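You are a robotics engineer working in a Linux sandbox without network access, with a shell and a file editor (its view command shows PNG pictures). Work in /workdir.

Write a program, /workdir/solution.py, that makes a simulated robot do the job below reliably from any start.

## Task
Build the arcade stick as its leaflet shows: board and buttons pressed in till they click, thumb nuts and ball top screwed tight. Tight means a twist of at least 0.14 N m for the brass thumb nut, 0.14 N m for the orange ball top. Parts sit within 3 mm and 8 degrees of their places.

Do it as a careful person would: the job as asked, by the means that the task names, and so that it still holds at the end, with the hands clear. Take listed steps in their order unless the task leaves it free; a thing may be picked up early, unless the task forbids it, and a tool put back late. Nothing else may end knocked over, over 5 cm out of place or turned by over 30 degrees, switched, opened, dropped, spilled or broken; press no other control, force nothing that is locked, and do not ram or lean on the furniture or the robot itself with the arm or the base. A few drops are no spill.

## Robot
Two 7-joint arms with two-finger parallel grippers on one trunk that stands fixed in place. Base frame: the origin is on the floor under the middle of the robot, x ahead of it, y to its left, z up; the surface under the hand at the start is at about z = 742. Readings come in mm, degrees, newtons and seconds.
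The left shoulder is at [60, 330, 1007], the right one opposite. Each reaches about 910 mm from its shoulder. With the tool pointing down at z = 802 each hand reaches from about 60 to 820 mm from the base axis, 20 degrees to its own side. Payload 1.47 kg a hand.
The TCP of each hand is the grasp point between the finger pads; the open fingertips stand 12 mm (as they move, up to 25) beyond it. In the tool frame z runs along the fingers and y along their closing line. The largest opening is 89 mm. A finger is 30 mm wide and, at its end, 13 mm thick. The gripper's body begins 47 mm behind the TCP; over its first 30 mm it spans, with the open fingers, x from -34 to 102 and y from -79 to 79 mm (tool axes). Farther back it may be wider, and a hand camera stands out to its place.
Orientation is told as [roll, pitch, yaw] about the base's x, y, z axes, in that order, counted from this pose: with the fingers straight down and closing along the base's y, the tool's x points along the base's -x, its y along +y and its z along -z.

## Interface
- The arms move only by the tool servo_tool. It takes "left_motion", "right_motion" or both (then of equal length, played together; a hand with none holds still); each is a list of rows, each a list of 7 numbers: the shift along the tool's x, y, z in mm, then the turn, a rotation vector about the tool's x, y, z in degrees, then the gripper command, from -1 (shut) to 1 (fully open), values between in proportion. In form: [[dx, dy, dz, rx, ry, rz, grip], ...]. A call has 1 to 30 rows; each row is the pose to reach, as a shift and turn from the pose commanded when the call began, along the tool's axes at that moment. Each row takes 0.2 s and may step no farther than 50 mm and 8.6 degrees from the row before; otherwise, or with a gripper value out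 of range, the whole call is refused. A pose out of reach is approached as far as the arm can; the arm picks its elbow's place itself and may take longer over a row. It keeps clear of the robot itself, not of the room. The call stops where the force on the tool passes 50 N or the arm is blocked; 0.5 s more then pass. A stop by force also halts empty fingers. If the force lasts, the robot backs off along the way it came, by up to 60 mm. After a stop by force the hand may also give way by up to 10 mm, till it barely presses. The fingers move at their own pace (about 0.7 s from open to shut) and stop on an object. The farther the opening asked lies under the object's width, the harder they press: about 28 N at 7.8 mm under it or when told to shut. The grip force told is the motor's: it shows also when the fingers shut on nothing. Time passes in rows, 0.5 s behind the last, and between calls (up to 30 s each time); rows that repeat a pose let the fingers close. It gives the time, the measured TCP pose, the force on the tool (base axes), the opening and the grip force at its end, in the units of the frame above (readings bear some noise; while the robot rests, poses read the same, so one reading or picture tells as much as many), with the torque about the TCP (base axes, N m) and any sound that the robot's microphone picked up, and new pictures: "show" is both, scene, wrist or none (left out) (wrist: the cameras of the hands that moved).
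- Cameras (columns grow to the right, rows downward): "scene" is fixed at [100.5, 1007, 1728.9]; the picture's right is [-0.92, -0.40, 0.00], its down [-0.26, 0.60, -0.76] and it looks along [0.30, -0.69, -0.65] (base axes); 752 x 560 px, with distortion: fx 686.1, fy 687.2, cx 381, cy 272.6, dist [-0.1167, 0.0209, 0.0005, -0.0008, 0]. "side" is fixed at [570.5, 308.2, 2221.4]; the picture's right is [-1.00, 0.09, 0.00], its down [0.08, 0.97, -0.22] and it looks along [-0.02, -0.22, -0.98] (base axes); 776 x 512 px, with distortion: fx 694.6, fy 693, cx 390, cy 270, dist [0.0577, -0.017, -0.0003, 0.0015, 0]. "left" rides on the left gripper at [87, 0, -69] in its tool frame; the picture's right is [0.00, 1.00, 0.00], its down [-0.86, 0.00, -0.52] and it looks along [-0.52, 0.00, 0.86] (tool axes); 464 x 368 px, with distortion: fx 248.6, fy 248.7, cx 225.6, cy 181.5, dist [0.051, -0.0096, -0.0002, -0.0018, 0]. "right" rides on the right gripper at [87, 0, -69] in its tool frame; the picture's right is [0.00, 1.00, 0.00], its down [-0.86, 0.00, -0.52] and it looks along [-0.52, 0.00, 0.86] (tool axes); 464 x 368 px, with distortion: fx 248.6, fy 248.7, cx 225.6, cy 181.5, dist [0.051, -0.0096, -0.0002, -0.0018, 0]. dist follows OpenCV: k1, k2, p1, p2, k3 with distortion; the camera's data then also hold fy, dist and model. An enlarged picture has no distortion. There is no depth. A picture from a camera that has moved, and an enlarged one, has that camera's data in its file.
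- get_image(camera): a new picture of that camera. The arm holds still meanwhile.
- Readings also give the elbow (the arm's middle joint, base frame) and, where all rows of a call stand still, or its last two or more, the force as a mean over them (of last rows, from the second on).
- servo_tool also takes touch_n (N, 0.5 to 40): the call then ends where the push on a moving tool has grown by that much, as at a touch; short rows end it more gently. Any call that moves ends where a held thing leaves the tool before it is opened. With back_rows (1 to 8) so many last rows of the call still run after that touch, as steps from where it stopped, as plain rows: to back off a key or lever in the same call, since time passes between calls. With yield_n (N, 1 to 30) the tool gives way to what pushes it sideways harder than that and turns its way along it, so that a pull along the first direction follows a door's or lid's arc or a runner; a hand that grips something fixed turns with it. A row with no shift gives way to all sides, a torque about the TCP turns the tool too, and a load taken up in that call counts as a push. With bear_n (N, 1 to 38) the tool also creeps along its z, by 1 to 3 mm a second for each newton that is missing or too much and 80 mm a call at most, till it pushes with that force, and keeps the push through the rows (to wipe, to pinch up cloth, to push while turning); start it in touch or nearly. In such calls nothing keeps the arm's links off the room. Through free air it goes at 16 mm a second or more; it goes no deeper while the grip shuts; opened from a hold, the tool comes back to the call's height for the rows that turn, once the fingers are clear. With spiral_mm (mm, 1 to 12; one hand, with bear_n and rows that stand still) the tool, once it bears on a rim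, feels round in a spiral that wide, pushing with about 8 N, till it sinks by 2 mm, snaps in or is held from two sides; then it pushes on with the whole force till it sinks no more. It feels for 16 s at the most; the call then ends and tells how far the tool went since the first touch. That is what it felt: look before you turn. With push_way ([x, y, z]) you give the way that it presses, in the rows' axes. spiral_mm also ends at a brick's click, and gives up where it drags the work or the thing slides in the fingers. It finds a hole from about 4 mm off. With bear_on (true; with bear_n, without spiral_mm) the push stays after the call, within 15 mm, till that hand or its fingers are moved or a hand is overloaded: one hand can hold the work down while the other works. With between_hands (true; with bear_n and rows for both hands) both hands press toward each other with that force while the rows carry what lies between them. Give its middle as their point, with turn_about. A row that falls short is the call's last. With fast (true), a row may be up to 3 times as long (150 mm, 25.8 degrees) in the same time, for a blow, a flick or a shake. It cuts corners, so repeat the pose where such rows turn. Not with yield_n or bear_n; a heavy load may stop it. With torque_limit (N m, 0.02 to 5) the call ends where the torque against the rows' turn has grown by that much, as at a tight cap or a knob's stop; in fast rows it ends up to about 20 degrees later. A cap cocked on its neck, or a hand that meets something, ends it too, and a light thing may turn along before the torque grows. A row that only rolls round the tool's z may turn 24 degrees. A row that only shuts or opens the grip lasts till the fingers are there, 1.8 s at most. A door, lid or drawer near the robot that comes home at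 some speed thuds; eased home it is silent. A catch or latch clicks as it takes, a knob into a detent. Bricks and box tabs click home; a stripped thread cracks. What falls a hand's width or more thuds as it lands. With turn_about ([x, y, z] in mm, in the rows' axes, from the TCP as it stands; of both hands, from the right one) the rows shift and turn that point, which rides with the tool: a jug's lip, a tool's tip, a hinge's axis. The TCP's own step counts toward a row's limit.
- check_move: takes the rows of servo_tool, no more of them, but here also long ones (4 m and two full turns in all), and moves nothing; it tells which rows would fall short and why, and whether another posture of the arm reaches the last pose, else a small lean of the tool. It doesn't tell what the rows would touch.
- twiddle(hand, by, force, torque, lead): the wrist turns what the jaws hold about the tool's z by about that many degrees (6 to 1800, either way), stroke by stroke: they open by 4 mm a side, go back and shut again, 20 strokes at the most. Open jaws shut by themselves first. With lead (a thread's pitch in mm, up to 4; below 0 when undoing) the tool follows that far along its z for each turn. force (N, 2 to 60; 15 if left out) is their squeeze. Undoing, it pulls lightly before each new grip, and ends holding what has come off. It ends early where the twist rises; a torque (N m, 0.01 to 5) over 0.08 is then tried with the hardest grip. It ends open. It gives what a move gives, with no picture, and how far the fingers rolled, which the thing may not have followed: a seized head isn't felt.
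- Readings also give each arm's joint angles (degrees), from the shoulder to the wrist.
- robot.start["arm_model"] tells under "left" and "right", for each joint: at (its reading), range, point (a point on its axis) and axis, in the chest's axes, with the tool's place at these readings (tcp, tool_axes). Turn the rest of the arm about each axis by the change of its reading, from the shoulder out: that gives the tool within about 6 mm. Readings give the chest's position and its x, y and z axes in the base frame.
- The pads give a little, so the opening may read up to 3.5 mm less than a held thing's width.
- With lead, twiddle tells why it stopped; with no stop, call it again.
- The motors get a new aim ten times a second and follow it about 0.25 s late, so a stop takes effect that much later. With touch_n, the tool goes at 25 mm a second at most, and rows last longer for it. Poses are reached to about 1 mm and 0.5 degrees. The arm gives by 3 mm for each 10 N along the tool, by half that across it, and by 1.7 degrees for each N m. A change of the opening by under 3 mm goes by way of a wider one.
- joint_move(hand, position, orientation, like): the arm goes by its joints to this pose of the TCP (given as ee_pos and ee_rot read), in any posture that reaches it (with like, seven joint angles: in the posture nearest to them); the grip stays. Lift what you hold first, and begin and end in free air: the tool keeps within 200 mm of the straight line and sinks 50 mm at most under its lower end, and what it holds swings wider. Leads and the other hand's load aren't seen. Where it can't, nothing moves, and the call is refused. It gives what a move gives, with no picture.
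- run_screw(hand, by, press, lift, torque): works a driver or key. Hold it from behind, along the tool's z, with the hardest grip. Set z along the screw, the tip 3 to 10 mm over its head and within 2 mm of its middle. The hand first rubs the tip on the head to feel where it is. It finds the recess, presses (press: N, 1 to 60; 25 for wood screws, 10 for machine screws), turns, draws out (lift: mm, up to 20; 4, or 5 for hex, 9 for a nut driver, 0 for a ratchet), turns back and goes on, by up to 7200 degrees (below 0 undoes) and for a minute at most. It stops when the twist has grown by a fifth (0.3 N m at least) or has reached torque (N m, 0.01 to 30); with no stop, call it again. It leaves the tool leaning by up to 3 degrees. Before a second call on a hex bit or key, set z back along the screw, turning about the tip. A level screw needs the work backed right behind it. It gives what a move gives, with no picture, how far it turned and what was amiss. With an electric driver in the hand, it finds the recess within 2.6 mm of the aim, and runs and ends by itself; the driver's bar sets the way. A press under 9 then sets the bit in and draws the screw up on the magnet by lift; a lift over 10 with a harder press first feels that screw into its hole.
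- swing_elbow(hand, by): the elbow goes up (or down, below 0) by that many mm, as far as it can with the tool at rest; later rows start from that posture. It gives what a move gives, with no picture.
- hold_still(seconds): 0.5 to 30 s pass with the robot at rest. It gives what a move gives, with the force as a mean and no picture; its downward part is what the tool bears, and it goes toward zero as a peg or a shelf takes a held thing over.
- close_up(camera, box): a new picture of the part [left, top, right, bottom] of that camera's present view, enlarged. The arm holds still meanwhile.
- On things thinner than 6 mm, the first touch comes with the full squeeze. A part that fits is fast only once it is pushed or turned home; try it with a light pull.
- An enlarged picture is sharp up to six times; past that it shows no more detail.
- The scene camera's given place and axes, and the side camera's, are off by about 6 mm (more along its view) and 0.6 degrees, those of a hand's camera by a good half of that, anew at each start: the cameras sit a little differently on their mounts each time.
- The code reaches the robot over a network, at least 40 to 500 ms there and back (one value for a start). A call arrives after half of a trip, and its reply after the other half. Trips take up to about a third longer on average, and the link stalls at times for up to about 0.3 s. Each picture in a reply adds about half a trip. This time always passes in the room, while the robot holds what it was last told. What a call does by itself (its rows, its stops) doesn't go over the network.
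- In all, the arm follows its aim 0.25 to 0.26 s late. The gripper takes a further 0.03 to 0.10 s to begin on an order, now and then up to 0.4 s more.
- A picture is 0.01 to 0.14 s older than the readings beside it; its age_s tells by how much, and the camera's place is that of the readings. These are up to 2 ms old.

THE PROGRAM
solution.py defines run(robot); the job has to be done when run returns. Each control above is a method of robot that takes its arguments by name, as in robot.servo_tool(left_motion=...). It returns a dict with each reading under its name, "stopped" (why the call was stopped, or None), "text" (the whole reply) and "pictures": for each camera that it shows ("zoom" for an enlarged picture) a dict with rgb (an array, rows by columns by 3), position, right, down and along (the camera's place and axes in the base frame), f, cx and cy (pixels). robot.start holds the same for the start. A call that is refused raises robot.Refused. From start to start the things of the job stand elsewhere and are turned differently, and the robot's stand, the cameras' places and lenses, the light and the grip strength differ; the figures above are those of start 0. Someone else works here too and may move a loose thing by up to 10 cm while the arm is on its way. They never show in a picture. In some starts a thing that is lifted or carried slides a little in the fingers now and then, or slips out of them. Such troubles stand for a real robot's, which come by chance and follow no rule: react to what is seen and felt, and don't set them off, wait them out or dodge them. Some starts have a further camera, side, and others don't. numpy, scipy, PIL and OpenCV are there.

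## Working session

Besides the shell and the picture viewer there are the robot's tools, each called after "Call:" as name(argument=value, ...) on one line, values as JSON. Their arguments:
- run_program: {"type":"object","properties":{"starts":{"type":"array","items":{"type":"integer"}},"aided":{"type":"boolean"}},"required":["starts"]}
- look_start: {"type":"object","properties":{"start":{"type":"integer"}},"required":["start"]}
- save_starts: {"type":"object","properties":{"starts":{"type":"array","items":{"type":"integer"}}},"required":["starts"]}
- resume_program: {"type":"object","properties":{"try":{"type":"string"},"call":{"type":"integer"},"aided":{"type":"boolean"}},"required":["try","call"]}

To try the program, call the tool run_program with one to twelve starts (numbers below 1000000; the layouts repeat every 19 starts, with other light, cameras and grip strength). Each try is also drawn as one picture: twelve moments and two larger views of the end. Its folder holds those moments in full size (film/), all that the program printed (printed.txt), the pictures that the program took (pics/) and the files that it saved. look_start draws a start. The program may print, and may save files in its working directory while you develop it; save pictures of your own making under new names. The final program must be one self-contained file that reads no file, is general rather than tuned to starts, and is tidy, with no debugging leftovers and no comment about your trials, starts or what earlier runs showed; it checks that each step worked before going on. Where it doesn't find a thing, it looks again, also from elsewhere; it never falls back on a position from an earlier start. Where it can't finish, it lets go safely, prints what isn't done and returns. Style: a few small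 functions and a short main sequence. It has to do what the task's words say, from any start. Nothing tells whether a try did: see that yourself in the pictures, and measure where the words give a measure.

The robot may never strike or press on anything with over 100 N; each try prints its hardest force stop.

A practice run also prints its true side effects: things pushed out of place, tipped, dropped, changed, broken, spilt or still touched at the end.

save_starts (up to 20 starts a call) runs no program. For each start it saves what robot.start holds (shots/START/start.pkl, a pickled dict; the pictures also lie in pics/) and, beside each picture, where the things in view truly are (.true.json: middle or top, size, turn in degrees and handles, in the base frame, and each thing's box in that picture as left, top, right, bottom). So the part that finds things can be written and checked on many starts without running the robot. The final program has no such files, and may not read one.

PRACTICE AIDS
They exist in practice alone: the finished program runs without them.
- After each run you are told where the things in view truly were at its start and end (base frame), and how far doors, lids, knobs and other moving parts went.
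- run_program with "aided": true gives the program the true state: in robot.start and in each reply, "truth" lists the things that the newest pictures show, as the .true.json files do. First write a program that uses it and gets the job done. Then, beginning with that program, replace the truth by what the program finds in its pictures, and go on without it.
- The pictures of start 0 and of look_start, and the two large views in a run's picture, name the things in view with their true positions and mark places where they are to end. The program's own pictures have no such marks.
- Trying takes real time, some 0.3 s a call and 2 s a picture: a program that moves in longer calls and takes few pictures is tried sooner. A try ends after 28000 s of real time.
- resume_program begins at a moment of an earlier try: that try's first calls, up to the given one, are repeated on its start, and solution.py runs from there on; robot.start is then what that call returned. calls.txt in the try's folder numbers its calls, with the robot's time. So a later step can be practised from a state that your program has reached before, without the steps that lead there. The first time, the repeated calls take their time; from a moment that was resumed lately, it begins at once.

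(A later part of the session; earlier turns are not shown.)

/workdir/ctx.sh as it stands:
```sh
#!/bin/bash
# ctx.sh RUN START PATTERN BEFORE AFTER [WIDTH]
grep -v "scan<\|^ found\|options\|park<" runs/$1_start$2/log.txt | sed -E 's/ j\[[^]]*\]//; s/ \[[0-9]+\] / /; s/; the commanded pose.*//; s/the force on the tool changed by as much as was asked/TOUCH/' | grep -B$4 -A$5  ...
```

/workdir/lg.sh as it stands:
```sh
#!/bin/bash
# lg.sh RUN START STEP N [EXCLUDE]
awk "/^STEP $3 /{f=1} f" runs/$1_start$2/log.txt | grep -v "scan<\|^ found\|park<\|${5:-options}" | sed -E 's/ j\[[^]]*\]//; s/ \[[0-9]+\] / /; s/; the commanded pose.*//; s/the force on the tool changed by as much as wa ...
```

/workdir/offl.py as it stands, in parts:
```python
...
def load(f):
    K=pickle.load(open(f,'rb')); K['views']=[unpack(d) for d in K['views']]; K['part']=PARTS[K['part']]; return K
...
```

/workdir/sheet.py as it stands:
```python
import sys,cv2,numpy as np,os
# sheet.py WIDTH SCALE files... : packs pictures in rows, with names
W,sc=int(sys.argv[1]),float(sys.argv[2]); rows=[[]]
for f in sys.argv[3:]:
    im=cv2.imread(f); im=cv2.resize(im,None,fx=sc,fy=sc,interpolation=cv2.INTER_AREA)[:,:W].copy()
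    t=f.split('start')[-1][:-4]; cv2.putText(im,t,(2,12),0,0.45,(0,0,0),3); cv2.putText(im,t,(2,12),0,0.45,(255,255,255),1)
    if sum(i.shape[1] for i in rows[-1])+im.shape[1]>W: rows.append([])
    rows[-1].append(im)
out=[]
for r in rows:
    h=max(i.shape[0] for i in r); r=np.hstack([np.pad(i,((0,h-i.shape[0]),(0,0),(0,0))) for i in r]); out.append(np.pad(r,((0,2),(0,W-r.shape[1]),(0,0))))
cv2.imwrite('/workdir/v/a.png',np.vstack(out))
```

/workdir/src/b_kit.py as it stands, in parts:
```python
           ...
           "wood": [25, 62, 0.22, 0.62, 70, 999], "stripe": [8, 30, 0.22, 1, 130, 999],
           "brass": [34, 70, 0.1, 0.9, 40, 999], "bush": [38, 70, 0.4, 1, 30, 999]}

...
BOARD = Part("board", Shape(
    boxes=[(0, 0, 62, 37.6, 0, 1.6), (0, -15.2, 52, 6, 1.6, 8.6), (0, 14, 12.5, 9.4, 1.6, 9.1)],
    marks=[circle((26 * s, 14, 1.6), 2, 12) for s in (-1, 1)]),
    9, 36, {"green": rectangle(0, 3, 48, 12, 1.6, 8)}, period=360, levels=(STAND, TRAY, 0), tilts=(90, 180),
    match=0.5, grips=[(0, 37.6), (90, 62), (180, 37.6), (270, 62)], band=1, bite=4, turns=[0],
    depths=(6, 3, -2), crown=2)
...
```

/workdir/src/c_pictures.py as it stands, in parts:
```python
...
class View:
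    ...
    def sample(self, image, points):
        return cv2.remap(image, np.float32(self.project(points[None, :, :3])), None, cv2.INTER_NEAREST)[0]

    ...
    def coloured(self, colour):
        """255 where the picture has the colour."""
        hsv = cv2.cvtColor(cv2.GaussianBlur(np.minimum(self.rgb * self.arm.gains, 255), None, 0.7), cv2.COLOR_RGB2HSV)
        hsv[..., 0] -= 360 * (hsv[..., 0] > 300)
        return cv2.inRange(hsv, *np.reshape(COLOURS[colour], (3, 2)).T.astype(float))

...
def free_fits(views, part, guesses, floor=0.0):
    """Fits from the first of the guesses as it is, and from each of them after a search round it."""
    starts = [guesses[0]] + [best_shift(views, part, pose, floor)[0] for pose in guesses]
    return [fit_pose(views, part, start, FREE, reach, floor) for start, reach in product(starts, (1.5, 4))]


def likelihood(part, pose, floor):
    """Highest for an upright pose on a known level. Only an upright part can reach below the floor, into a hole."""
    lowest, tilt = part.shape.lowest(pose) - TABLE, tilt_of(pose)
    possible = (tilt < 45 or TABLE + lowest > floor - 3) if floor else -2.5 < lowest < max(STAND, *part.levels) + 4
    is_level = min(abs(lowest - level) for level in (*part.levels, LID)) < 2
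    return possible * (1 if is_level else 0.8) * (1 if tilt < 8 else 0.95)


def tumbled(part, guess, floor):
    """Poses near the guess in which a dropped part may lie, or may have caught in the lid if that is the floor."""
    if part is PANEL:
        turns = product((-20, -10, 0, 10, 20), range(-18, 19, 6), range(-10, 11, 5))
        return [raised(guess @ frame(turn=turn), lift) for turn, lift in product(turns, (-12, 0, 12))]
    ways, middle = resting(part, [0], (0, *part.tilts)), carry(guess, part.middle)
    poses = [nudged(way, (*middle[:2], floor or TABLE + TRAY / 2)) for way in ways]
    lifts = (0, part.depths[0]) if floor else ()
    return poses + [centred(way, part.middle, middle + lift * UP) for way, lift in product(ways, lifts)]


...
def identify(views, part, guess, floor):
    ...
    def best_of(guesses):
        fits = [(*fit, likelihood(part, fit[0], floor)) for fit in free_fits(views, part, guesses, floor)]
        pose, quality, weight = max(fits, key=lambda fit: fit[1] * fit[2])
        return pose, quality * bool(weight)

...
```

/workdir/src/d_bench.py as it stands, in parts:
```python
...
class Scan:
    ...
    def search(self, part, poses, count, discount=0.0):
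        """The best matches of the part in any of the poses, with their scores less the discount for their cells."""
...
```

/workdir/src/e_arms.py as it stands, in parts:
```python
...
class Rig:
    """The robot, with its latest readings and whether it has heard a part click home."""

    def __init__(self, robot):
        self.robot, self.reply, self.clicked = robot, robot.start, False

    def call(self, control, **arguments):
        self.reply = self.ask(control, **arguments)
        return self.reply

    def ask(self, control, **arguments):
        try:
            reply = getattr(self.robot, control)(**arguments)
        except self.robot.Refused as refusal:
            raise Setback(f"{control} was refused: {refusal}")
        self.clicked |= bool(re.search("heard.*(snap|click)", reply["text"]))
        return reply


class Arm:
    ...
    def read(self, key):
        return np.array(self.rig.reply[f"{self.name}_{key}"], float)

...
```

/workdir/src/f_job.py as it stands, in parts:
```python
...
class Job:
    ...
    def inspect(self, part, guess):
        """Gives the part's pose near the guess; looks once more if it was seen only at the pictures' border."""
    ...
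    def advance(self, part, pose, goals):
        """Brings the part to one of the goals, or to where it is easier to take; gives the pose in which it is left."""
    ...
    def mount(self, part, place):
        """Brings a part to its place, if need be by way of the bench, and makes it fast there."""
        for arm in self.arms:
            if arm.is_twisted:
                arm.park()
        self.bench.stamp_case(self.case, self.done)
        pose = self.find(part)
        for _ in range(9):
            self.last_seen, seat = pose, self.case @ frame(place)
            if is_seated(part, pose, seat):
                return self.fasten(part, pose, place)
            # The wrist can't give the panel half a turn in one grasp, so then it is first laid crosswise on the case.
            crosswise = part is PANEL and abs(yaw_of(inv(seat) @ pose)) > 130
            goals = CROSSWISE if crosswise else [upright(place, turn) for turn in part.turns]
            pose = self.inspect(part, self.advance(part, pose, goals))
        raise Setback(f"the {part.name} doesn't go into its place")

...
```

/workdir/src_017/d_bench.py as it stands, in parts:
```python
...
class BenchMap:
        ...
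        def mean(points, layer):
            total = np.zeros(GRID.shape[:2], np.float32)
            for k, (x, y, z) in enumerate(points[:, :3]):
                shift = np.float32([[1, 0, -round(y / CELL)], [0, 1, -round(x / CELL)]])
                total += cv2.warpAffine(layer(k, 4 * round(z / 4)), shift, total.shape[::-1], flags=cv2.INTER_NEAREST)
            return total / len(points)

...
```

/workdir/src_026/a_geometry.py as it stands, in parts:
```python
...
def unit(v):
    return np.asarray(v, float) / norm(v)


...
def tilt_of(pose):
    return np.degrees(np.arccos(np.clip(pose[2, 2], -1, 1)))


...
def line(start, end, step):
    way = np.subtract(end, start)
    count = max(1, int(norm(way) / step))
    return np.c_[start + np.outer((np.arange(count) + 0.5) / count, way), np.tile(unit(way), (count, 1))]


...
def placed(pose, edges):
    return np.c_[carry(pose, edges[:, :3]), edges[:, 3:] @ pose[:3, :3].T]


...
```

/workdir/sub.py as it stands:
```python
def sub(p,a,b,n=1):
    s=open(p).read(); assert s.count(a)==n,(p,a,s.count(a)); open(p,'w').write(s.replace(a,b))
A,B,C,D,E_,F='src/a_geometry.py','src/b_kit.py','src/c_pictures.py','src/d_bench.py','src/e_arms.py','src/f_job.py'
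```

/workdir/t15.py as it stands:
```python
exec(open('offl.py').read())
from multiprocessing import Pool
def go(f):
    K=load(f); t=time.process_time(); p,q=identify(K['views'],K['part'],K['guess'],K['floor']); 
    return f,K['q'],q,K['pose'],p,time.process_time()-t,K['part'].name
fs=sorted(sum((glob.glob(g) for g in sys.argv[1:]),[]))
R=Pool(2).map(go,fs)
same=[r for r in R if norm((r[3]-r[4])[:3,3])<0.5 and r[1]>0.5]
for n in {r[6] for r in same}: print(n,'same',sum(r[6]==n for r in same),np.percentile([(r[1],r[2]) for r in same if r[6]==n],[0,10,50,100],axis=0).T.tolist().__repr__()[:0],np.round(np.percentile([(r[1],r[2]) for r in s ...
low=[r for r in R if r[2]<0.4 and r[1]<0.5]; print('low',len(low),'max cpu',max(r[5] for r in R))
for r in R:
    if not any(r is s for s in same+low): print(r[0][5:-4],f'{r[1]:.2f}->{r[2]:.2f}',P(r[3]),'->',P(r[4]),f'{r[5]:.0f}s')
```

```bash
cd /workdir && ./ctx.sh 027 62 "no hand can get" 40 12 200 | grep -v "^    check" ; ./ctx.sh 027 62 "no hand can get" 40 0 260 | grep -c "^    check"; ./lg.sh 027 64 18 30; grep "found dust" runs/027_start64/log.txt
```

```text
    t426 r settle<touch<press [358.5, -196.0, 789.8] [0.0, 0.1, -95.0] F[0.8, -0.1, -0.5] o0.0 
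    t428 r lower<touch<press [360.0, -195.8, 786.8] [0.1, 0.2, -95.1] F[1.0, 0.8, 1.5] o0.0 heard: snap | stopped in row 4 (right hand): TOUCH
DONE board case [363.07, -236.4, 742.0] yaw 84.8 tilt 0.0
STEP 2 top panel [ 0.  0. 50.] t428 cpu 66
    t433 r travel<go_to_best [319.0, 123.9, 975.0] [-0.4, 0.1, -45.3] F[-0.4, -0.6, -1.1] o88.9 
    t438 r travel<go_to_best [403.8, 148.6, 974.2] [0.0, 0.2, -104.8] F[-0.6, -0.4, -0.2] o88.9 
  k017_id_top q 0.88 [381.74, 64.02, 762.0] yaw -90.2 tilt 0.0 moved [-0.26, 0.02, 0.0]
    t445 r travel<go_to_best [372.8, 53.2, 827.3] [0.2, 45.0, -124.8] F[0.0, -0.4, -0.3] o88.9 
    t446 r work_fingers<take<advance<mount [372.7, 53.1, 827.4] [0.3, 45.0, -124.8] F[-0.2, 0.8, -0.6] o46.8 
  k018_take_top q 0.87 [381.8, 63.32, 762.0] yaw -90.2 tilt 0.0 moved [0.05, -0.7, -0.0]
    t450 r settle<take<advance [370.2, 48.1, 797.3] [0.3, 44.9, -124.8] F[-1.1, -0.3, 1.0] o46.8 
    t451 r settle<take<advance [371.2, 49.7, 795.6] [-0.4, 45.2, -125.2] F[-0.8, 0.5, -0.9] o46.8 
    t454 r lower<take<advance [369.8, 50.2, 783.0] [-0.4, 45.2, -125.3] F[-0.8, -0.2, -0.1] o46.8 
    t455 r work_fingers<take<advance<mount [369.8, 50.6, 784.4] [-0.2, 45.4, -125.2] F[1.3, 1.5, 2.6] o35.0 
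    t458 r take<advance<mount [370.4, 49.4, 814.5] [-0.3, 45.2, -125.2] F[0.4, 0.2, -0.8] o35.0 
  k019_check_grasp_top q 0.84 [380.96, 61.84, 792.04] yaw -91.8 tilt 0.2 moved [-1.35, -0.24, -0.0]
      free q 0.87 [381.0, 61.95, 791.61] yaw -91.8 tilt 0.2 moved [-1.31, -0.13, -0.42]
    t465 r travel<go_to_best [354.4, -204.3, 854.3] [0.2, 45.1, 142.0] F[0.0, 0.8, -1.3] o35.0 
  k020_check_grasp_top q 0.87 [366.34, -215.73, 831.39] yaw 175.2 tilt 0.3 moved [0.11, -0.07, 0.0] in case [20.9, -1.4, 89.4]
      free q 0.90 [366.3, -215.72, 831.59] yaw 175.2 tilt 0.4 moved [0.07, -0.05, 0.2]
    t468 r settle<insert<advance [352.8, -205.0, 843.3] [-0.2, 45.6, 141.3] F[-0.4, 0.5, -0.8] o35.0 
    t471 r lower<feel_in [353.0, -203.7, 814.6] [-0.2, 45.7, 141.3] F[-0.7, 1.0, -0.2] o35.0 stopped in row 11 (right hand): TOUCH
    t473 r work_fingers<let_go<release<insert [353.1, -203.7, 814.6] [-0.2, 45.7, 141.3] F[-0.5, 0.8, 0.1] o45.1 
    t475 r let_go<release<insert [353.2, -204.4, 839.5] [-0.3, 45.7, 141.2] F[0.1, -0.3, -0.2] o45.1 
    t491 r travel<go_to_best [360.6, -131.8, 1006.0] [0.1, 0.1, -90.0] F[0.1, 0.6, -0.6] o88.3 
    t496 r travel<go_to_best [290.6, -173.5, 1004.7] [-0.1, 0.0, -30.1] F[-0.4, 0.2, -0.5] o88.3 
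  k021_id_top q 0.87 [365.73, -215.05, 792.0] yaw 174.8 tilt 0.0 moved [0.83, 1.44, 0.0] in case [21.5, -0.7, 50.0]
    t502 r travel<go_to_best [362.0, -211.3, 859.1] [-0.3, 44.9, -40.0] F[-0.2, 0.4, 1.2] o88.3 
    t504 r work_fingers<take<advance<mount [361.9, -211.4, 859.1] [-0.3, 44.8, -40.0] F[-0.3, 0.3, 0.1] o47.5 
  k022_take_top q 0.85 [365.81, -215.38, 792.0] yaw 174.8 tilt 0.0 moved [0.08, -0.33, 0.0] in case [21.2, -0.8, 50.0]
    t507 r settle<take<advance [365.6, -210.2, 825.4] [-0.1, 45.4, -39.8] F[0.3, -0.3, 0.4] o47.5 
    t509 r settle<take<advance [364.2, -210.7, 824.8] [0.3, 44.7, -39.6] F[0.4, 0.1, 0.5] o47.5 
    t510 r settle<take<advance [362.8, -211.6, 824.8] [-0.4, 44.9, -40.5] F[0.1, 0.0, -1.1] o47.5 
    t512 r lower<take<advance [362.7, -211.9, 814.3] [-0.4, 44.9, -40.5] F[-0.2, 0.4, 0.1] o47.5 
    t514 r work_fingers<take<advance<mount [362.9, -211.4, 814.4] [0.0, 45.2, -40.2] F[-0.7, 0.0, 2.8] o35.6 
    t516 r take<advance<mount [362.2, -211.9, 843.8] [-0.1, 45.1, -40.2] F[-0.7, -0.6, -1.2] o35.6 
  k023_check_grasp_top q 0.90 [364.83, -215.86, 821.41] yaw 172.9 tilt 0.1 moved [-0.3, 0.06, 0.0] in case [20.6, 0.1, 79.4]
      free q 0.94 [364.86, -215.91, 821.36] yaw 172.9 tilt 0.1 moved [-0.26, 0.01, -0.05]
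SETBACK no hand can get there
    t523 r travel<go_to_best [364.6, -209.6, 859.3] [-0.1, 45.1, -38.2] F[-0.6, -1.3, -1.1] o35.6 
    t528 r lower<set_down<empty_hand [364.8, -210.3, 814.3] [0.0, 45.1, -38.1] F[-0.1, 0.5, 0.9] o35.6 
    t529 r work_fingers<let_go<release<set_do [364.9, -210.4, 814.3] [0.0, 45.1, -38.2] F[0.4, -0.6, 0.3] o45.4 
    t531 r let_go<release<set_down [363.4, -210.7, 839.7] [0.0, 45.1, -38.2] F[0.7, -0.2, 0.3] o45.4 
STEP 2 top panel [ 0.  0. 50.] t648 cpu 127
    t684 r travel<go_to_best [452.8, -233.3, 1000.6] [0.4, -0.1, 165.1] F[0.6, 0.4, -0.5] o88.8 
    t690 r travel<go_to_best [427.4, -152.6, 1007.8] [0.2, 0.2, -135.2] F[-0.4, 0.4, 0.1] o88.8 
  k025_id_top q 0.89 [367.19, -214.29, 792.0] yaw 174.9 tilt 0.0 moved [-0.43, -0.1, 0.15] in case [22.4, -2.1, 50.0]
    t704 l travel<go_to_best [359.5, -205.4, 899.1] [0.4, 44.9, 140.3] F[0.6, -0.7, 0.5] o88.8 
    t707 l travel<go_to_best [352.0, -201.5, 856.2] [-0.3, 45.1, 140.4] F[0.4, -1.2, 0.4] o88.8 
    t708 l work_fingers<take<advance<mount [351.8, -201.6, 855.8] [-0.2, 45.1, 140.4] F[-0.4, -0.2, -0.2] o47.0 
  k026_take_top q 0.88 [367.03, -214.18, 792.0] yaw 174.8 tilt 0.0 moved [-0.15, 0.12, -0.0] in case [22.5, -1.9, 50.0]
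2
STEP 18 dust washer [-80.6  -2.5  53. ] t2576 cpu 259
    t2582 l travel [450.8, 404.7, 890.8] [-0.1, 0.4, 120.1] F[0.4, 0.3, 0.8] o89.1 
    t2586 l travel [471.6, 436.5, 891.8] [0.0, 0.0, 179.8] F[0.7, 0.1, -0.1] o89.1 
  k163_id_dust q 0.37 [419.88, 449.21, 776.72] yaw -177.1 tilt 59.8 moved [-13.12, 11.24, 15.82]
SETBACK the dust washer isn't where it was expected
    t2595 l travel [379.7, 379.9, 890.6] [-0.3, -0.2, 165.0] F[-0.2, -0.1, -0.5] o89.1 
    t2599 l travel [371.4, 417.7, 890.3] [0.2, -0.1, -134.7] F[0.2, 0.2, 0.0] o89.1 
  k164_id_dust q 0.00 [344.78, 393.11, 767.1] yaw -70.2 tilt 62.5 moved [-0.05, 0.74, 7.98]
SETBACK the dust washer isn't where it was expected
    t2610 l travel [447.3, 291.6, 891.1] [0.1, 0.2, 104.7] F[-0.5, 0.3, -0.2] o89.1 
    t2614 l travel [476.0, 316.1, 892.2] [0.0, -0.2, 164.8] F[0.0, -0.4, 0.9] o89.1 
  k165_id_dust q 0.00 [423.4, 308.72, 770.41] yaw -67.6 tilt 88.1 moved [-16.67, -18.29, 9.52]
SETBACK the dust washer isn't where it was expected
SETBACK no dust washer is in sight
STEP 18 dust washer [-80.6  -2.5  53. ] t2713 cpu 291
    t2733 l travel [554.9, 167.6, 895.2] [-0.2, -0.1, 60.1] F[0.1, -0.2, 1.2] o88.7 
    t2737 l travel [591.0, 164.6, 893.8] [0.4, 0.1, 119.9] F[0.3, -0.3, -0.5] o88.7 
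  k167_id_dust q 0.85 [574.94, 198.12, 762.0] yaw -0.0 tilt 0.0 moved [0.94, 0.12, -0.0]
    t2744 l travel [569.3, 196.8, 823.6] [0.0, 20.1, -179.9] F[-0.4, 0.1, 0.9] o88.7 
    t2745 l work_fingers<take<advance [569.3, 196.8, 823.7] [0.0, 20.1, -179.9] F[0.1, -0.7, 0.5] o51.6 
  k168_take_dust q 0.88 [574.86, 198.32, 762.0] yaw -0.0 tilt 0.0 moved [-0.07, 0.2, 0.0]
    t2748 l settle<take<advance [568.6, 198.1, 793.5] [0.0, 20.1, -180.0] F[0.4, 0.3, -0.5] o51.6 
    t2749 l lower<take<advance [568.6, 199.2, 778.7] [0.0, 20.1, -180.0] F[-0.2, 0.7, -0.1] o51.6 
    t2751 l work_fingers<take<advance [569.2, 199.0, 779.7] [0.1, 20.2, -179.9] F[0.6, 0.1, 2.3] o38.1 
    t2753 l take<advance [568.6, 198.9, 809.9] [0.0, 20.1, -179.9] F[1.5, -0.3, -0.2] o38.1 
  k169_check_grasp_dust q 0.79 [574.38, 199.1, 792.19] yaw -180.0 tilt 0.1 moved [0.15, 0.85, 0.0]
      free q 0.83 [574.48, 199.13, 792.45] yaw -180.0 tilt 1.8 moved [0.25, 0.88, 0.26]
    t2758 l travel [369.8, -39.7, 871.6] [0.2, 20.3, 62.8] F[0.4, 0.4, -0.2] o38.1 
    t2759 l travel [369.8, -39.1, 854.0] [0.1, 20.2, 62.8] F[-0.5, -1.2, -0.3] o38.1 
  k170_follow_case_top q 0.74 [373.56, -125.43, 792.0] yaw -87.3 tilt 0.0 moved [0.12, -0.05, -0.0] in case [0.1, 0.1, 50.0]
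 found dust washer [([576, 198, 762], 0, 0.64), ([617, -550, 761], 90, 0.32), ([179, -2, 755], 42, 0.24), ([179, -30, 755], 42, 0.24), ([531, -604, 761], 90, 0.31)]
 found dust washer [([356, 327, 761], 90, 0.51), ([440, 327, 761], 90, 0.51), ([386, 327, 761], 90, 0.49), ([345, 392, 759], 65, 0.52), ([433, 438, 761], 90, 0.53)]
 found dust washer [([574, 198, 762], 0, 0.65), ([718, -170, 795], 0, 0.31), ([704, -220, 795], 0, 0.34), ([760, -178, 750], 0, 0.24), ([179, -8, 755], 42, 0.24)]
```

```bash
cd /workdir && cp -r src src_027 && grep -h -o "heard: [^|]*" runs/0[12]*_start*/log.txt | sort | uniq -c; cat > ed12.py <<'EOF'
exec(open('sub.py').read())
sub(C,'''def tumbled(part, guess, floor):
''','''def is_reversed(views, pose):
    """Whether a view shows the board's connectors where this pose has its plain underside."""
    strips = [placed(pose, line((-24, y, 0), (24, y, 0), 3)) for y in (-15, 15)]
    return any(view.sample(view.coloured("green"), strip).mean() < 100 for view, strip in product(views, strips)
               if unit(view.eye - pose[:3, 3]) @ pose[:3, 2] < -0.3)


def tumbled(part, guess, floor):
''')
sub(C,'''        fits = [(*fit, likelihood(part, fit[0], floor)) for fit in free_fits(views, part, guesses, floor)]
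        pose, quality, weight = max(fits, key=lambda fit: fit[1] * fit[2])
''','''        fits = [(pose, quality * (0.6 if part is BOARD and is_reversed(views, pose) else 1), likelihood(part, pose, floor))
                for pose, quality in free_fits(views, part, guesses, floor)]
        pose, quality, weight = max(fits, key=lambda fit: fit[1] * fit[2])
''')
EOF
python3 ed12.py; ls runs/*/k*_id_board.pkl | wc -l; (time OMP_NUM_THREADS=1 OPENBLAS_NUM_THREADS=1 timeout 560 python3 t15.py 'runs/027_start*/k*_id_board.pkl') 2>&1 | cut -c1-200
```

```text
      4 heard: pop
     18 heard: snap
    511 heard: snap 
     42 heard: thud
     13 heard: thud 
201
board same 57  [[0.51, 0.6, 0.69, 0.93], [0.37, 0.55, 0.67, 0.93]]
low 2 max cpu 10.831189541000004
027_start60/k016_id_board 0.70->0.65 [383.6, -161.2, 757.1] yaw -91.5 tilt 179.3 -> [382.9, -161.2, 755.7] yaw -91.3 tilt 0.0 1s
027_start60/k030_id_board 0.56->0.62 [387.7, -160.2, 760.6] yaw -91.1 tilt 178.7 -> [382.4, -161.4, 754.5] yaw -91.3 tilt 0.0 9s
027_start63/k016_id_board 0.71->0.65 [431.5, -175.9, 752.7] yaw -92.9 tilt 178.2 -> [430.2, -174.2, 754.3] yaw -92.6 tilt 0.0 1s
027_start63/k034_id_board 0.70->0.75 [430.2, -174.0, 757.3] yaw -92.5 tilt 178.8 -> [430.0, -174.0, 755.2] yaw -92.6 tilt 0.0 1s
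027_start64/k016_id_board 0.69->0.76 [384.9, -165.2, 757.6] yaw -87.9 tilt 178.6 -> [384.7, -165.1, 755.5] yaw -87.8 tilt 0.0 1s
027_start67/k019_id_board 0.56->0.63 [330.4, -229.2, 751.7] yaw 88.7 tilt 178.8 -> [329.6, -226.9, 754.8] yaw -91.4 tilt 0.0 9s
027_start68/k016_id_board 0.74->0.81 [325.8, -324.0, 757.9] yaw -92.9 tilt 179.7 -> [325.4, -323.9, 756.5] yaw -92.9 tilt 0.0 1s

real	2m16.426s
user	4m8.415s
sys	0m1.297s
```

```bash
cd /workdir && ./lg.sh 027 67 1 40 | tail -22; cat > t26.py <<'EOF'
exec(open('offl.py').read())
out=[]
for f in sorted(glob.glob('runs/02[2-7]_start*/k*_id_board.pkl')):
    K=load(f); p=K['pose']
    if tilt_of(p)>60:
        strips = [placed(p, line((-24, y, 0), (24, y, 0), 3)) for y in (-15, 15)]
        print(f[5:-13],f"{K['q']:.2f} tilt {tilt_of(p):.0f} z {p[2,3]:.0f}",[(round(float(unit(v.eye-p[:3,3])@p[:3,2]),2),[int(v.sample(v.coloured('green'),s).mean()) for s in strips]) for v in K['views']],is_reversed(K['views'],p))
EOF
python3 t26.py
```

```text
    t484 r settle<insert<advance [330.4, -226.9, 787.3] [0.5, 0.4, -92.0] F[-0.5, 0.7, -0.5] o38.3 
    t485 r settle<insert<advance [330.1, -225.5, 784.9] [0.2, 0.0, -92.0] F[-0.3, 0.1, -1.1] o38.3 
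    t486 r settle<insert<advance [331.1, -226.1, 785.2] [0.2, 0.0, -91.6] F[-0.1, 0.6, -1.1] o38.3 
    t487 r settle<insert<advance [329.7, -226.2, 785.0] [0.2, 0.0, -91.5] F[0.3, -0.5, 0.7] o38.3 
    t489 r lower<feel_in [329.9, -226.3, 776.0] [0.2, 0.0, -91.6] F[1.6, -0.8, -2.7] o38.3 heard: snap | stopped in row 5 (right hand): TOUCH
    t490 r work_fingers<let_go<release<insert [329.6, -226.3, 777.2] [0.2, 0.0, -91.6] F[-0.5, 0.3, 0.3] o48.1 
    t492 r let_go<release<insert [330.0, -226.7, 801.7] [0.2, 0.0, -91.6] F[-1.1, -0.1, -1.0] o48.1 
    t495 r travel [365.4, -112.4, 989.7] [0.1, -0.1, -119.8] F[-0.6, 0.1, -0.8] o88.8 
    t500 r travel [407.1, -186.6, 989.0] [-0.2, 0.0, 179.9] F[0.9, 0.2, 0.4] o88.8 
  k018_id_case q 0.60 [323.11, -186.52, 742.0] yaw -91.9 tilt 0.0 moved [-0.13, -0.07, 0.0]
    t505 r travel [360.4, -195.7, 907.4] [-0.2, -0.1, -135.1] F[1.6, -1.1, 0.4] o88.8 
    t509 r travel [318.0, -184.8, 906.5] [0.4, -0.2, -75.2] F[-0.2, 0.0, -0.1] o88.8 
  k019_id_board q 0.56 [330.42, -229.18, 751.72] yaw 88.7 tilt 178.8 moved [0.42, -2.5, -5.28] in case [42.4, 8.7, 9.7]
    t524 r travel [331.0, -185.5, 893.1] [-0.4, -0.1, -89.8] F[-0.1, -0.3, -0.3] o88.8 
    t528 r travel [292.9, -208.3, 893.5] [0.2, -0.2, -30.0] F[0.2, 0.2, -0.5] o88.8 
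  k020_id_board q 0.74 [329.32, -226.61, 755.37] yaw -91.5 tilt 0.0 moved [-1.09, 2.57, 3.65] in case [39.9, 7.5, 13.4]
DONE board case [323.11, -186.52, 742.0] yaw -91.9 tilt 0.0
STEP 2 top panel [ 0.  0. 50.] t528 cpu 176
    t544 r travel [237.1, 159.1, 977.3] [0.0, 0.1, -30.1] F[0.1, -0.2, 0.8] o88.8 
    t548 r travel [308.7, 202.9, 977.5] [-0.1, -0.2, -89.6] F[0.6, -0.5, -0.4] o88.8 
  k021_id_top q 0.84 [308.93, 119.48, 762.0] yaw -91.8 tilt 0.0 moved [-1.07, 1.48, -0.0]
    t563 l travel [304.9, 116.8, 828.3] [-0.1, 45.0, 53.3] F[0.2, 0.6, -0.5] o88.6 
027_start60/k016 0.70 tilt 179 z 757 [(-0.86, [175, 95]), (-0.86, [95, 0])] True
027_start60/k019 0.27 tilt 178 z 752 [(-0.88, [143, 159]), (-0.92, [159, 159])] False
027_start60/k021 0.00 tilt 109 z 778 [(0.12, [0, 0]), (0.04, [0, 0])] False
027_start60/k022 0.67 tilt 180 z 751 [(-0.85, [255, 255]), (-0.85, [255, 255])] False
027_start60/k030 0.56 tilt 179 z 761 [(-0.87, [0, 255]), (-0.88, [63, 239])] True
027_start60/k033 0.63 tilt 179 z 751 [(-0.84, [255, 255]), (-0.89, [127, 0])] True
027_start60/k034 0.70 tilt 180 z 751 [(-0.85, [255, 255]), (-0.85, [255, 255])] False
027_start60/k037 0.72 tilt 180 z 751 [(-0.92, [191, 255]), (-0.91, [0, 95])] True
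027_start60/k040 0.71 tilt 179 z 752 [(-0.92, [191, 223]), (-0.9, [127, 111])] False
027_start60/k043 0.51 tilt 179 z 751 [(-0.9, [223, 255]), (-0.84, [255, 255])] False
027_start60/k044 0.72 tilt 179 z 751 [(-0.85, [255, 255]), (-0.86, [255, 239])] False
027_start60/k047 0.53 tilt 179 z 750 [(-0.84, [255, 255]), (-0.86, [255, 255])] False
027_start60/k048 0.66 tilt 180 z 751 [(-0.85, [255, 255]), (-0.85, [255, 255])] False
027_start60/k051 0.62 tilt 179 z 751 [(-0.9, [239, 255]), (-0.91, [207, 191])] False
027_start60/k052 0.64 tilt 178 z 750 [(-0.85, [255, 255]), (-0.86, [255, 255])] False
027_start60/k055 0.66 tilt 94 z 761 [(0.41, [127, 175]), (0.41, [127, 159])] False
027_start60/k057 0.65 tilt 94 z 761 [(0.47, [79, 191]), (0.23, [0, 255])] False
027_start63/k016 0.71 tilt 178 z 753 [(-0.88, [191, 0]), (-0.87, [175, 239])] True
027_start63/k019 0.66 tilt 83 z 764 [(-0.28, [63, 175]), (-0.28, [143, 191])] False
027_start63/k022 0.69 tilt 94 z 762 [(0.42, [191, 31]), (-0.32, [255, 255])] False
027_start63/k025 0.80 tilt 93 z 761 [(0.33, [31, 207]), (0.47, [0, 175])] False
027_start63/k034 0.70 tilt 179 z 757 [(-0.86, [47, 0]), (-0.85, [191, 0])] True
027_start63/k037 0.82 tilt 90 z 761 [(-0.19, [255, 0]), (0.19, [255, 111])] False
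027_start64/k016 0.69 tilt 179 z 758 [(-0.85, [175, 0]), (-0.85, [95, 0])] True
027_start64/k019 0.87 tilt 90 z 762 [(-0.51, [255, 255]), (-0.15, [175, 0])] False
027_start67/k019 0.56 tilt 179 z 752 [(-0.86, [255, 175]), (-0.87, [0, 175])] True
027_start68/k016 0.74 tilt 180 z 758 [(-0.86, [175, 0]), (-0.86, [0, 31])] True
027_start68/k019 0.87 tilt 179 z 751 [(-0.93, [223, 127]), (-0.87, [255, 255])] False
027_start68/k022 0.93 tilt 94 z 761 [(-0.55, [255, 255]), (-0.18, [255, 239])] False
```

```bash
cd /workdir && cat > ed13.py <<'EOF'
exec(open('sub.py').read())
sub(C,'''    return any(view.sample(view.coloured("green"), strip).mean() < 100 for view, strip in product(views, strips)
               if unit(view.eye - pose[:3, 3]) @ pose[:3, 2] < -0.3)
''','''    below = [view for view in views if unit(view.eye - pose[:3, 3]) @ pose[:3, 2] < -0.3]
    return any(view.sample(view.clear & ~view.coloured("green"), strip).mean() > 0.6
               for view, strip in product(below, strips))
''')
sub(C,'''        fits = [(pose, quality * (0.6 if part is BOARD and is_reversed(views, pose) else 1), likelihood(part, pose, floor))
                for pose, quality in free_fits(views, part, guesses, floor)]
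        pose, quality, weight = max(fits, key=lambda fit: fit[1] * fit[2])
''','''        fits = [(*fit, likelihood(part, fit[0], floor) * (part is not BOARD or not is_reversed(views, fit[0])))
                for fit in free_fits(views, part, guesses, floor)]
        pose, quality, weight = max(fits, key=lambda fit: fit[1] * fit[2])
''')
sub(E_,'''        self.clicked |= bool(re.search("heard.*(snap|click)", reply["text"]))
''','''        for sound in re.findall("heard.*(snap|click|pop)", reply["text"]):
            self.clicked = sound != "pop"
''')
sub(E_,'''whether it has heard a part click home."""''','''whether it has heard a part click home and not pop out again."""''')
sub(F,'''            pose = self.inspect(part, self.advance(part, pose, goals))
''','''            pose = self.advance(part, pose, goals)
            if not (part.crown and self.rig.clicked):
                pose = self.inspect(part, pose)
''')
EOF
python3 ed13.py; python3 t26.py | grep -v False | cut -c1-60; (time OMP_NUM_THREADS=1 OPENBLAS_NUM_THREADS=1 timeout 560 python3 t15.py 'runs/02[1-7]_start*/k*_id_board.pkl' 'runs/019_start*/k*_id_board.pkl') 2>&1 | cut -c1-200
```

```text
027_start60/k016 0.70 tilt 179 z 757 [(-0.86, [175, 95]), (-
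027_start60/k030 0.56 tilt 179 z 761 [(-0.87, [0, 255]), (-0
027_start60/k033 0.63 tilt 179 z 751 [(-0.84, [255, 255]), (
027_start60/k037 0.72 tilt 180 z 751 [(-0.92, [191, 255]), (
027_start63/k016 0.71 tilt 178 z 753 [(-0.88, [191, 0]), (-0
027_start63/k034 0.70 tilt 179 z 757 [(-0.86, [47, 0]), (-0.
027_start64/k016 0.69 tilt 179 z 758 [(-0.85, [175, 0]), (-0
027_start67/k019 0.56 tilt 179 z 752 [(-0.86, [255, 175]), (
027_start68/k016 0.74 tilt 180 z 758 [(-0.86, [175, 0]), (-0
board same 120  [[0.51, 0.61, 0.7, 0.93], [0.49, 0.62, 0.7, 0.93]]
low 18 max cpu 9.203941024
022_start1/k042_id_board 0.60->0.76 [556.5, 60.1, 747.1] yaw -96.2 tilt 14.7 -> [556.0, 59.8, 749.0] yaw -96.2 tilt 17.5 7s
022_start2/k037_id_board 0.39->0.78 [561.1, -11.0, 742.0] yaw -61.1 tilt 0.0 -> [567.1, -21.8, 742.0] yaw -61.1 tilt 0.0 7s
023_start0/k029_id_board 0.00->0.83 [559.9, 71.7, 750.0] yaw -67.8 tilt 0.0 -> [544.8, 64.5, 769.5] yaw -67.9 tilt 93.7 7s
023_start2/k031_id_board 0.41->0.79 [523.9, 59.4, 754.2] yaw 93.7 tilt 0.0 -> [524.1, 58.2, 758.8] yaw -86.4 tilt 179.1 7s
023_start2/k034_id_board 0.37->0.56 [523.8, 59.8, 753.7] yaw 93.6 tilt 0.0 -> [524.3, 55.2, 757.0] yaw -88.4 tilt 167.9 7s
023_start2/k037_id_board 0.42->0.81 [524.6, 57.8, 754.5] yaw -86.1 tilt 11.2 -> [524.0, 58.1, 759.3] yaw 94.1 tilt 179.0 7s
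023_start2/k038_id_board 0.47->0.69 [524.3, 57.9, 756.9] yaw -86.3 tilt 0.0 -> [524.2, 58.1, 759.1] yaw 93.8 tilt 178.9 1s
023_start2/k043_id_board 0.54->0.88 [562.9, -38.8, 750.0] yaw -179.4 tilt 0.0 -> [563.1, -39.1, 750.8] yaw 0.3 tilt 178.9 1s
027_start60/k016_id_board 0.70->0.65 [383.6, -161.2, 757.1] yaw -91.5 tilt 179.3 -> [382.9, -161.2, 755.7] yaw -91.3 tilt 0.0 1s
027_start60/k030_id_board 0.56->0.62 [387.7, -160.2, 760.6] yaw -91.1 tilt 178.7 -> [382.4, -161.4, 754.5] yaw -91.3 tilt 0.0 7s
027_start60/k033_id_board 0.63->0.28 [531.9, -179.3, 751.3] yaw 72.1 tilt 179.4 -> [533.6, -177.5, 746.6] yaw -107.0 tilt 9.8 6s
027_start60/k037_id_board 0.72->0.00 [546.8, -70.4, 751.4] yaw 77.5 tilt 179.7 -> [546.7, -103.2, 769.9] yaw 166.2 tilt 114.2 7s
027_start63/k016_id_board 0.71->0.65 [431.5, -175.9, 752.7] yaw -92.9 tilt 178.2 -> [430.2, -174.2, 754.3] yaw -92.6 tilt 0.0 1s
027_start63/k034_id_board 0.70->0.75 [430.2, -174.0, 757.3] yaw -92.5 tilt 178.8 -> [430.0, -174.0, 755.2] yaw -92.6 tilt 0.0 1s
027_start64/k016_id_board 0.69->0.76 [384.9, -165.2, 757.6] yaw -87.9 tilt 178.6 -> [384.7, -165.1, 755.5] yaw -87.8 tilt 0.0 1s
027_start67/k019_id_board 0.56->0.63 [330.4, -229.2, 751.7] yaw 88.7 tilt 178.8 -> [329.6, -226.9, 754.8] yaw -91.4 tilt 0.0 6s
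027_start68/k016_id_board 0.74->0.81 [325.8, -324.0, 757.9] yaw -92.9 tilt 179.7 -> [325.4, -323.9, 756.5] yaw -92.9 tilt 0.0 1s

real	4m22.032s
user	8m18.509s
sys	0m1.034s
```

```bash
cd /workdir && python3 sheet.py 1860 0.66 runs/027_start60/k0{33,37,40,19,16,30}_id_board.jpg runs/027_start63/k016_id_board.jpg runs/027_start67/k019_id_board.jpg runs/027_start68/k019_id_board.jpg
```

```text
(no output)
```

View /workdir/v/a.png

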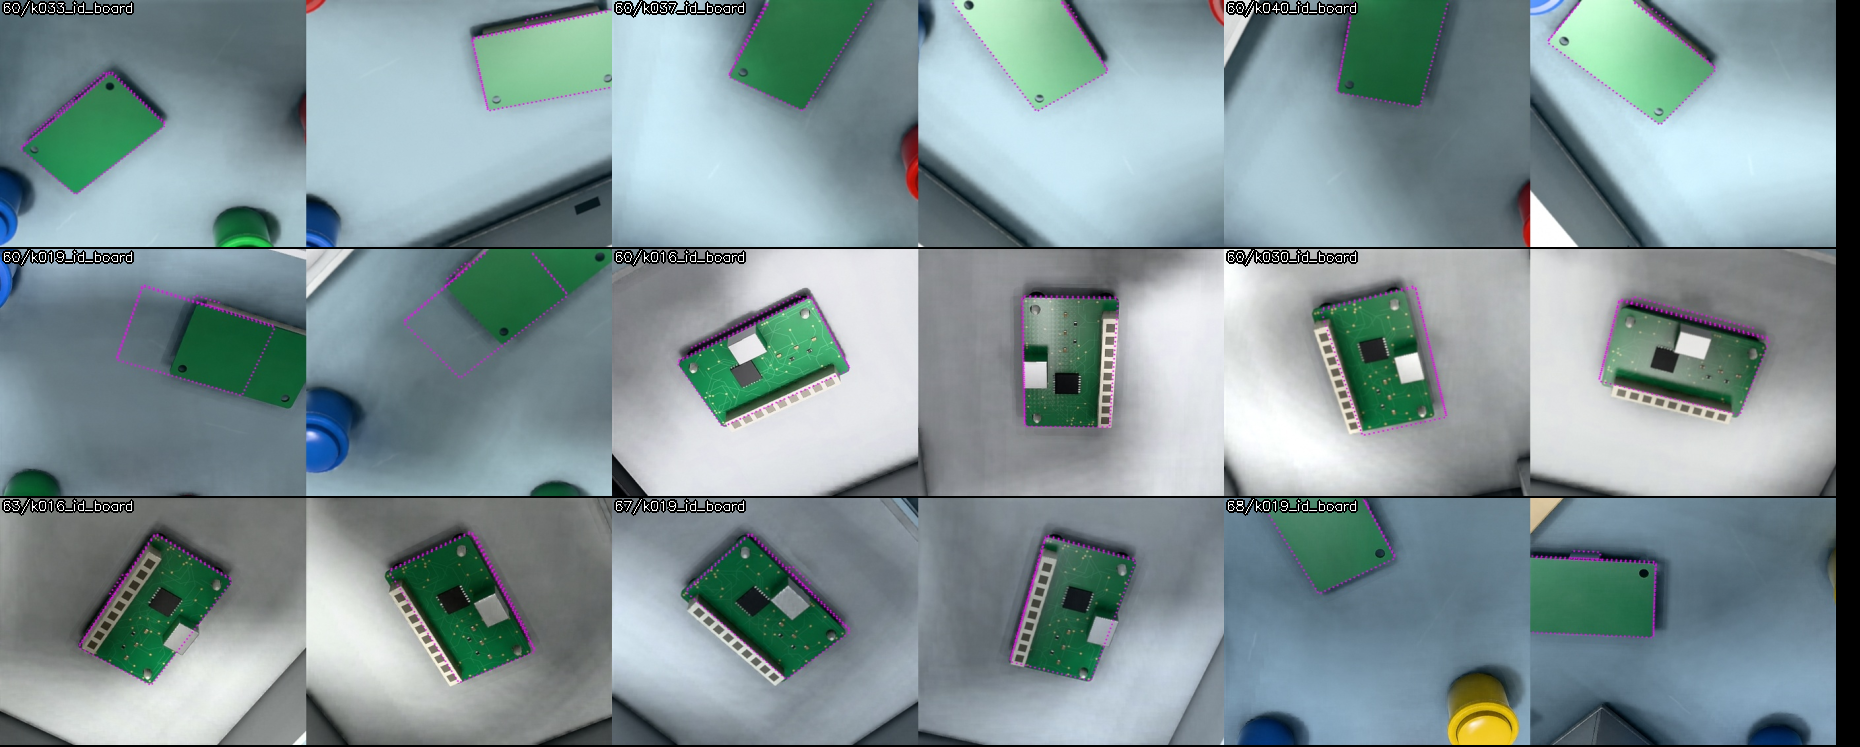

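```bash
cd /workdir && cat > ed14.py <<'EOF'
exec(open('sub.py').read())
sub(C,'''view.clear & ~view.coloured("green"), strip''','''view.clear & ~view.coloured("glossy green"), strip''')
sub(B,'''"bush": [38, 70, 0.4, 1, 30, 999]}''','''"bush": [38, 70, 0.4, 1, 30, 999],
           "glossy green": [100, 170, 0.13, 1, 20, 999]}''')
EOF
python3 ed14.py; sed -i "s/coloured('green')/coloured('glossy green')/" t26.py; python3 t26.py | cut -c1-140;  (time OMP_NUM_THREADS=1 OPENBLAS_NUM_THREADS=1 timeout 560 python3 t15.py 'runs/027_start6[03478]/k0[13]*_id_board.pkl') 2>&1 | cut -c1-200
```

```text
027_start60/k016 0.70 tilt 179 z 757 [(-0.86, [191, 255]), (-0.86, [175, 0])] True
027_start60/k019 0.27 tilt 178 z 752 [(-0.88, [143, 159]), (-0.92, [159, 159])] False
027_start60/k021 0.00 tilt 109 z 778 [(0.12, [0, 0]), (0.04, [0, 0])] False
027_start60/k022 0.67 tilt 180 z 751 [(-0.85, [255, 255]), (-0.85, [255, 255])] False
027_start60/k030 0.56 tilt 179 z 761 [(-0.87, [0, 255]), (-0.88, [159, 239])] True
027_start60/k033 0.63 tilt 179 z 751 [(-0.84, [255, 255]), (-0.89, [255, 255])] False
027_start60/k034 0.70 tilt 180 z 751 [(-0.85, [255, 255]), (-0.85, [255, 255])] False
027_start60/k037 0.72 tilt 180 z 751 [(-0.92, [191, 255]), (-0.91, [255, 175])] False
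027_start60/k040 0.71 tilt 179 z 752 [(-0.92, [191, 223]), (-0.9, [255, 239])] False
027_start60/k043 0.51 tilt 179 z 751 [(-0.9, [223, 255]), (-0.84, [255, 255])] False
027_start60/k044 0.72 tilt 179 z 751 [(-0.85, [255, 255]), (-0.86, [255, 255])] False
027_start60/k047 0.53 tilt 179 z 750 [(-0.84, [255, 255]), (-0.86, [255, 255])] False
027_start60/k048 0.66 tilt 180 z 751 [(-0.85, [255, 255]), (-0.85, [255, 255])] False
027_start60/k051 0.62 tilt 179 z 751 [(-0.9, [239, 255]), (-0.91, [255, 191])] False
027_start60/k052 0.64 tilt 178 z 750 [(-0.85, [255, 255]), (-0.86, [255, 255])] False
027_start60/k055 0.66 tilt 94 z 761 [(0.41, [255, 191]), (0.41, [239, 175])] False
027_start60/k057 0.65 tilt 94 z 761 [(0.47, [255, 191]), (0.23, [127, 255])] False
027_start63/k016 0.71 tilt 178 z 753 [(-0.88, [191, 0]), (-0.87, [175, 239])] True
027_start63/k019 0.66 tilt 83 z 764 [(-0.28, [79, 175]), (-0.28, [191, 191])] False
027_start63/k022 0.69 tilt 94 z 762 [(0.42, [223, 127]), (-0.32, [255, 255])] False
027_start63/k025 0.80 tilt 93 z 761 [(0.33, [47, 255]), (0.47, [191, 191])] False
027_start63/k034 0.70 tilt 179 z 757 [(-0.86, [175, 0]), (-0.85, [191, 0])] True
027_start63/k037 0.82 tilt 90 z 761 [(-0.19, [255, 0]), (0.19, [255, 111])] False
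027_start64/k016 0.69 tilt 179 z 758 [(-0.85, [191, 0]), (-0.85, [175, 0])] True
027_start64/k019 0.87 tilt 90 z 762 [(-0.51, [255, 255]), (-0.15, [175, 0])] False
027_start67/k019 0.56 tilt 179 z 752 [(-0.86, [255, 191]), (-0.87, [0, 175])] True
027_start68/k016 0.74 tilt 180 z 758 [(-0.86, [175, 0]), (-0.86, [175, 255])] True
027_start68/k019 0.87 tilt 179 z 751 [(-0.93, [223, 127]), (-0.87, [255, 255])] False
027_start68/k022 0.93 tilt 94 z 761 [(-0.55, [255, 255]), (-0.18, [255, 255])] False
board same 14  [[0.63, 0.65, 0.71, 0.87], [0.61, 0.65, 0.69, 0.86]]
low 1 max cpu 6.759477839
027_start60/k016_id_board 0.70->0.65 [383.6, -161.2, 757.1] yaw -91.5 tilt 179.3 -> [382.9, -161.2, 755.7] yaw -91.3 tilt 0.0 1s
027_start60/k030_id_board 0.56->0.62 [387.7, -160.2, 760.6] yaw -91.1 tilt 178.7 -> [382.4, -161.4, 754.5] yaw -91.3 tilt 0.0 7s
027_start63/k016_id_board 0.71->0.65 [431.5, -175.9, 752.7] yaw -92.9 tilt 178.2 -> [430.2, -174.2, 754.3] yaw -92.6 tilt 0.0 1s
027_start63/k034_id_board 0.70->0.75 [430.2, -174.0, 757.3] yaw -92.5 tilt 178.8 -> [430.0, -174.0, 755.2] yaw -92.6 tilt 0.0 1s
027_start64/k016_id_board 0.69->0.76 [384.9, -165.2, 757.6] yaw -87.9 tilt 178.6 -> [384.7, -165.1, 755.5] yaw -87.8 tilt 0.0 1s
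027_start67/k019_id_board 0.56->0.63 [330.4, -229.2, 751.7] yaw 88.7 tilt 178.8 -> [329.6, -226.9, 754.8] yaw -91.4 tilt 0.0 7s
027_start68/k016_id_board 0.74->0.81 [325.8, -324.0, 757.9] yaw -92.9 tilt 179.7 -> [325.4, -323.9, 756.5] yaw -92.9 tilt 0.0 1s

real	0m27.623s
user	0m52.898s
sys	0m0.419s
```

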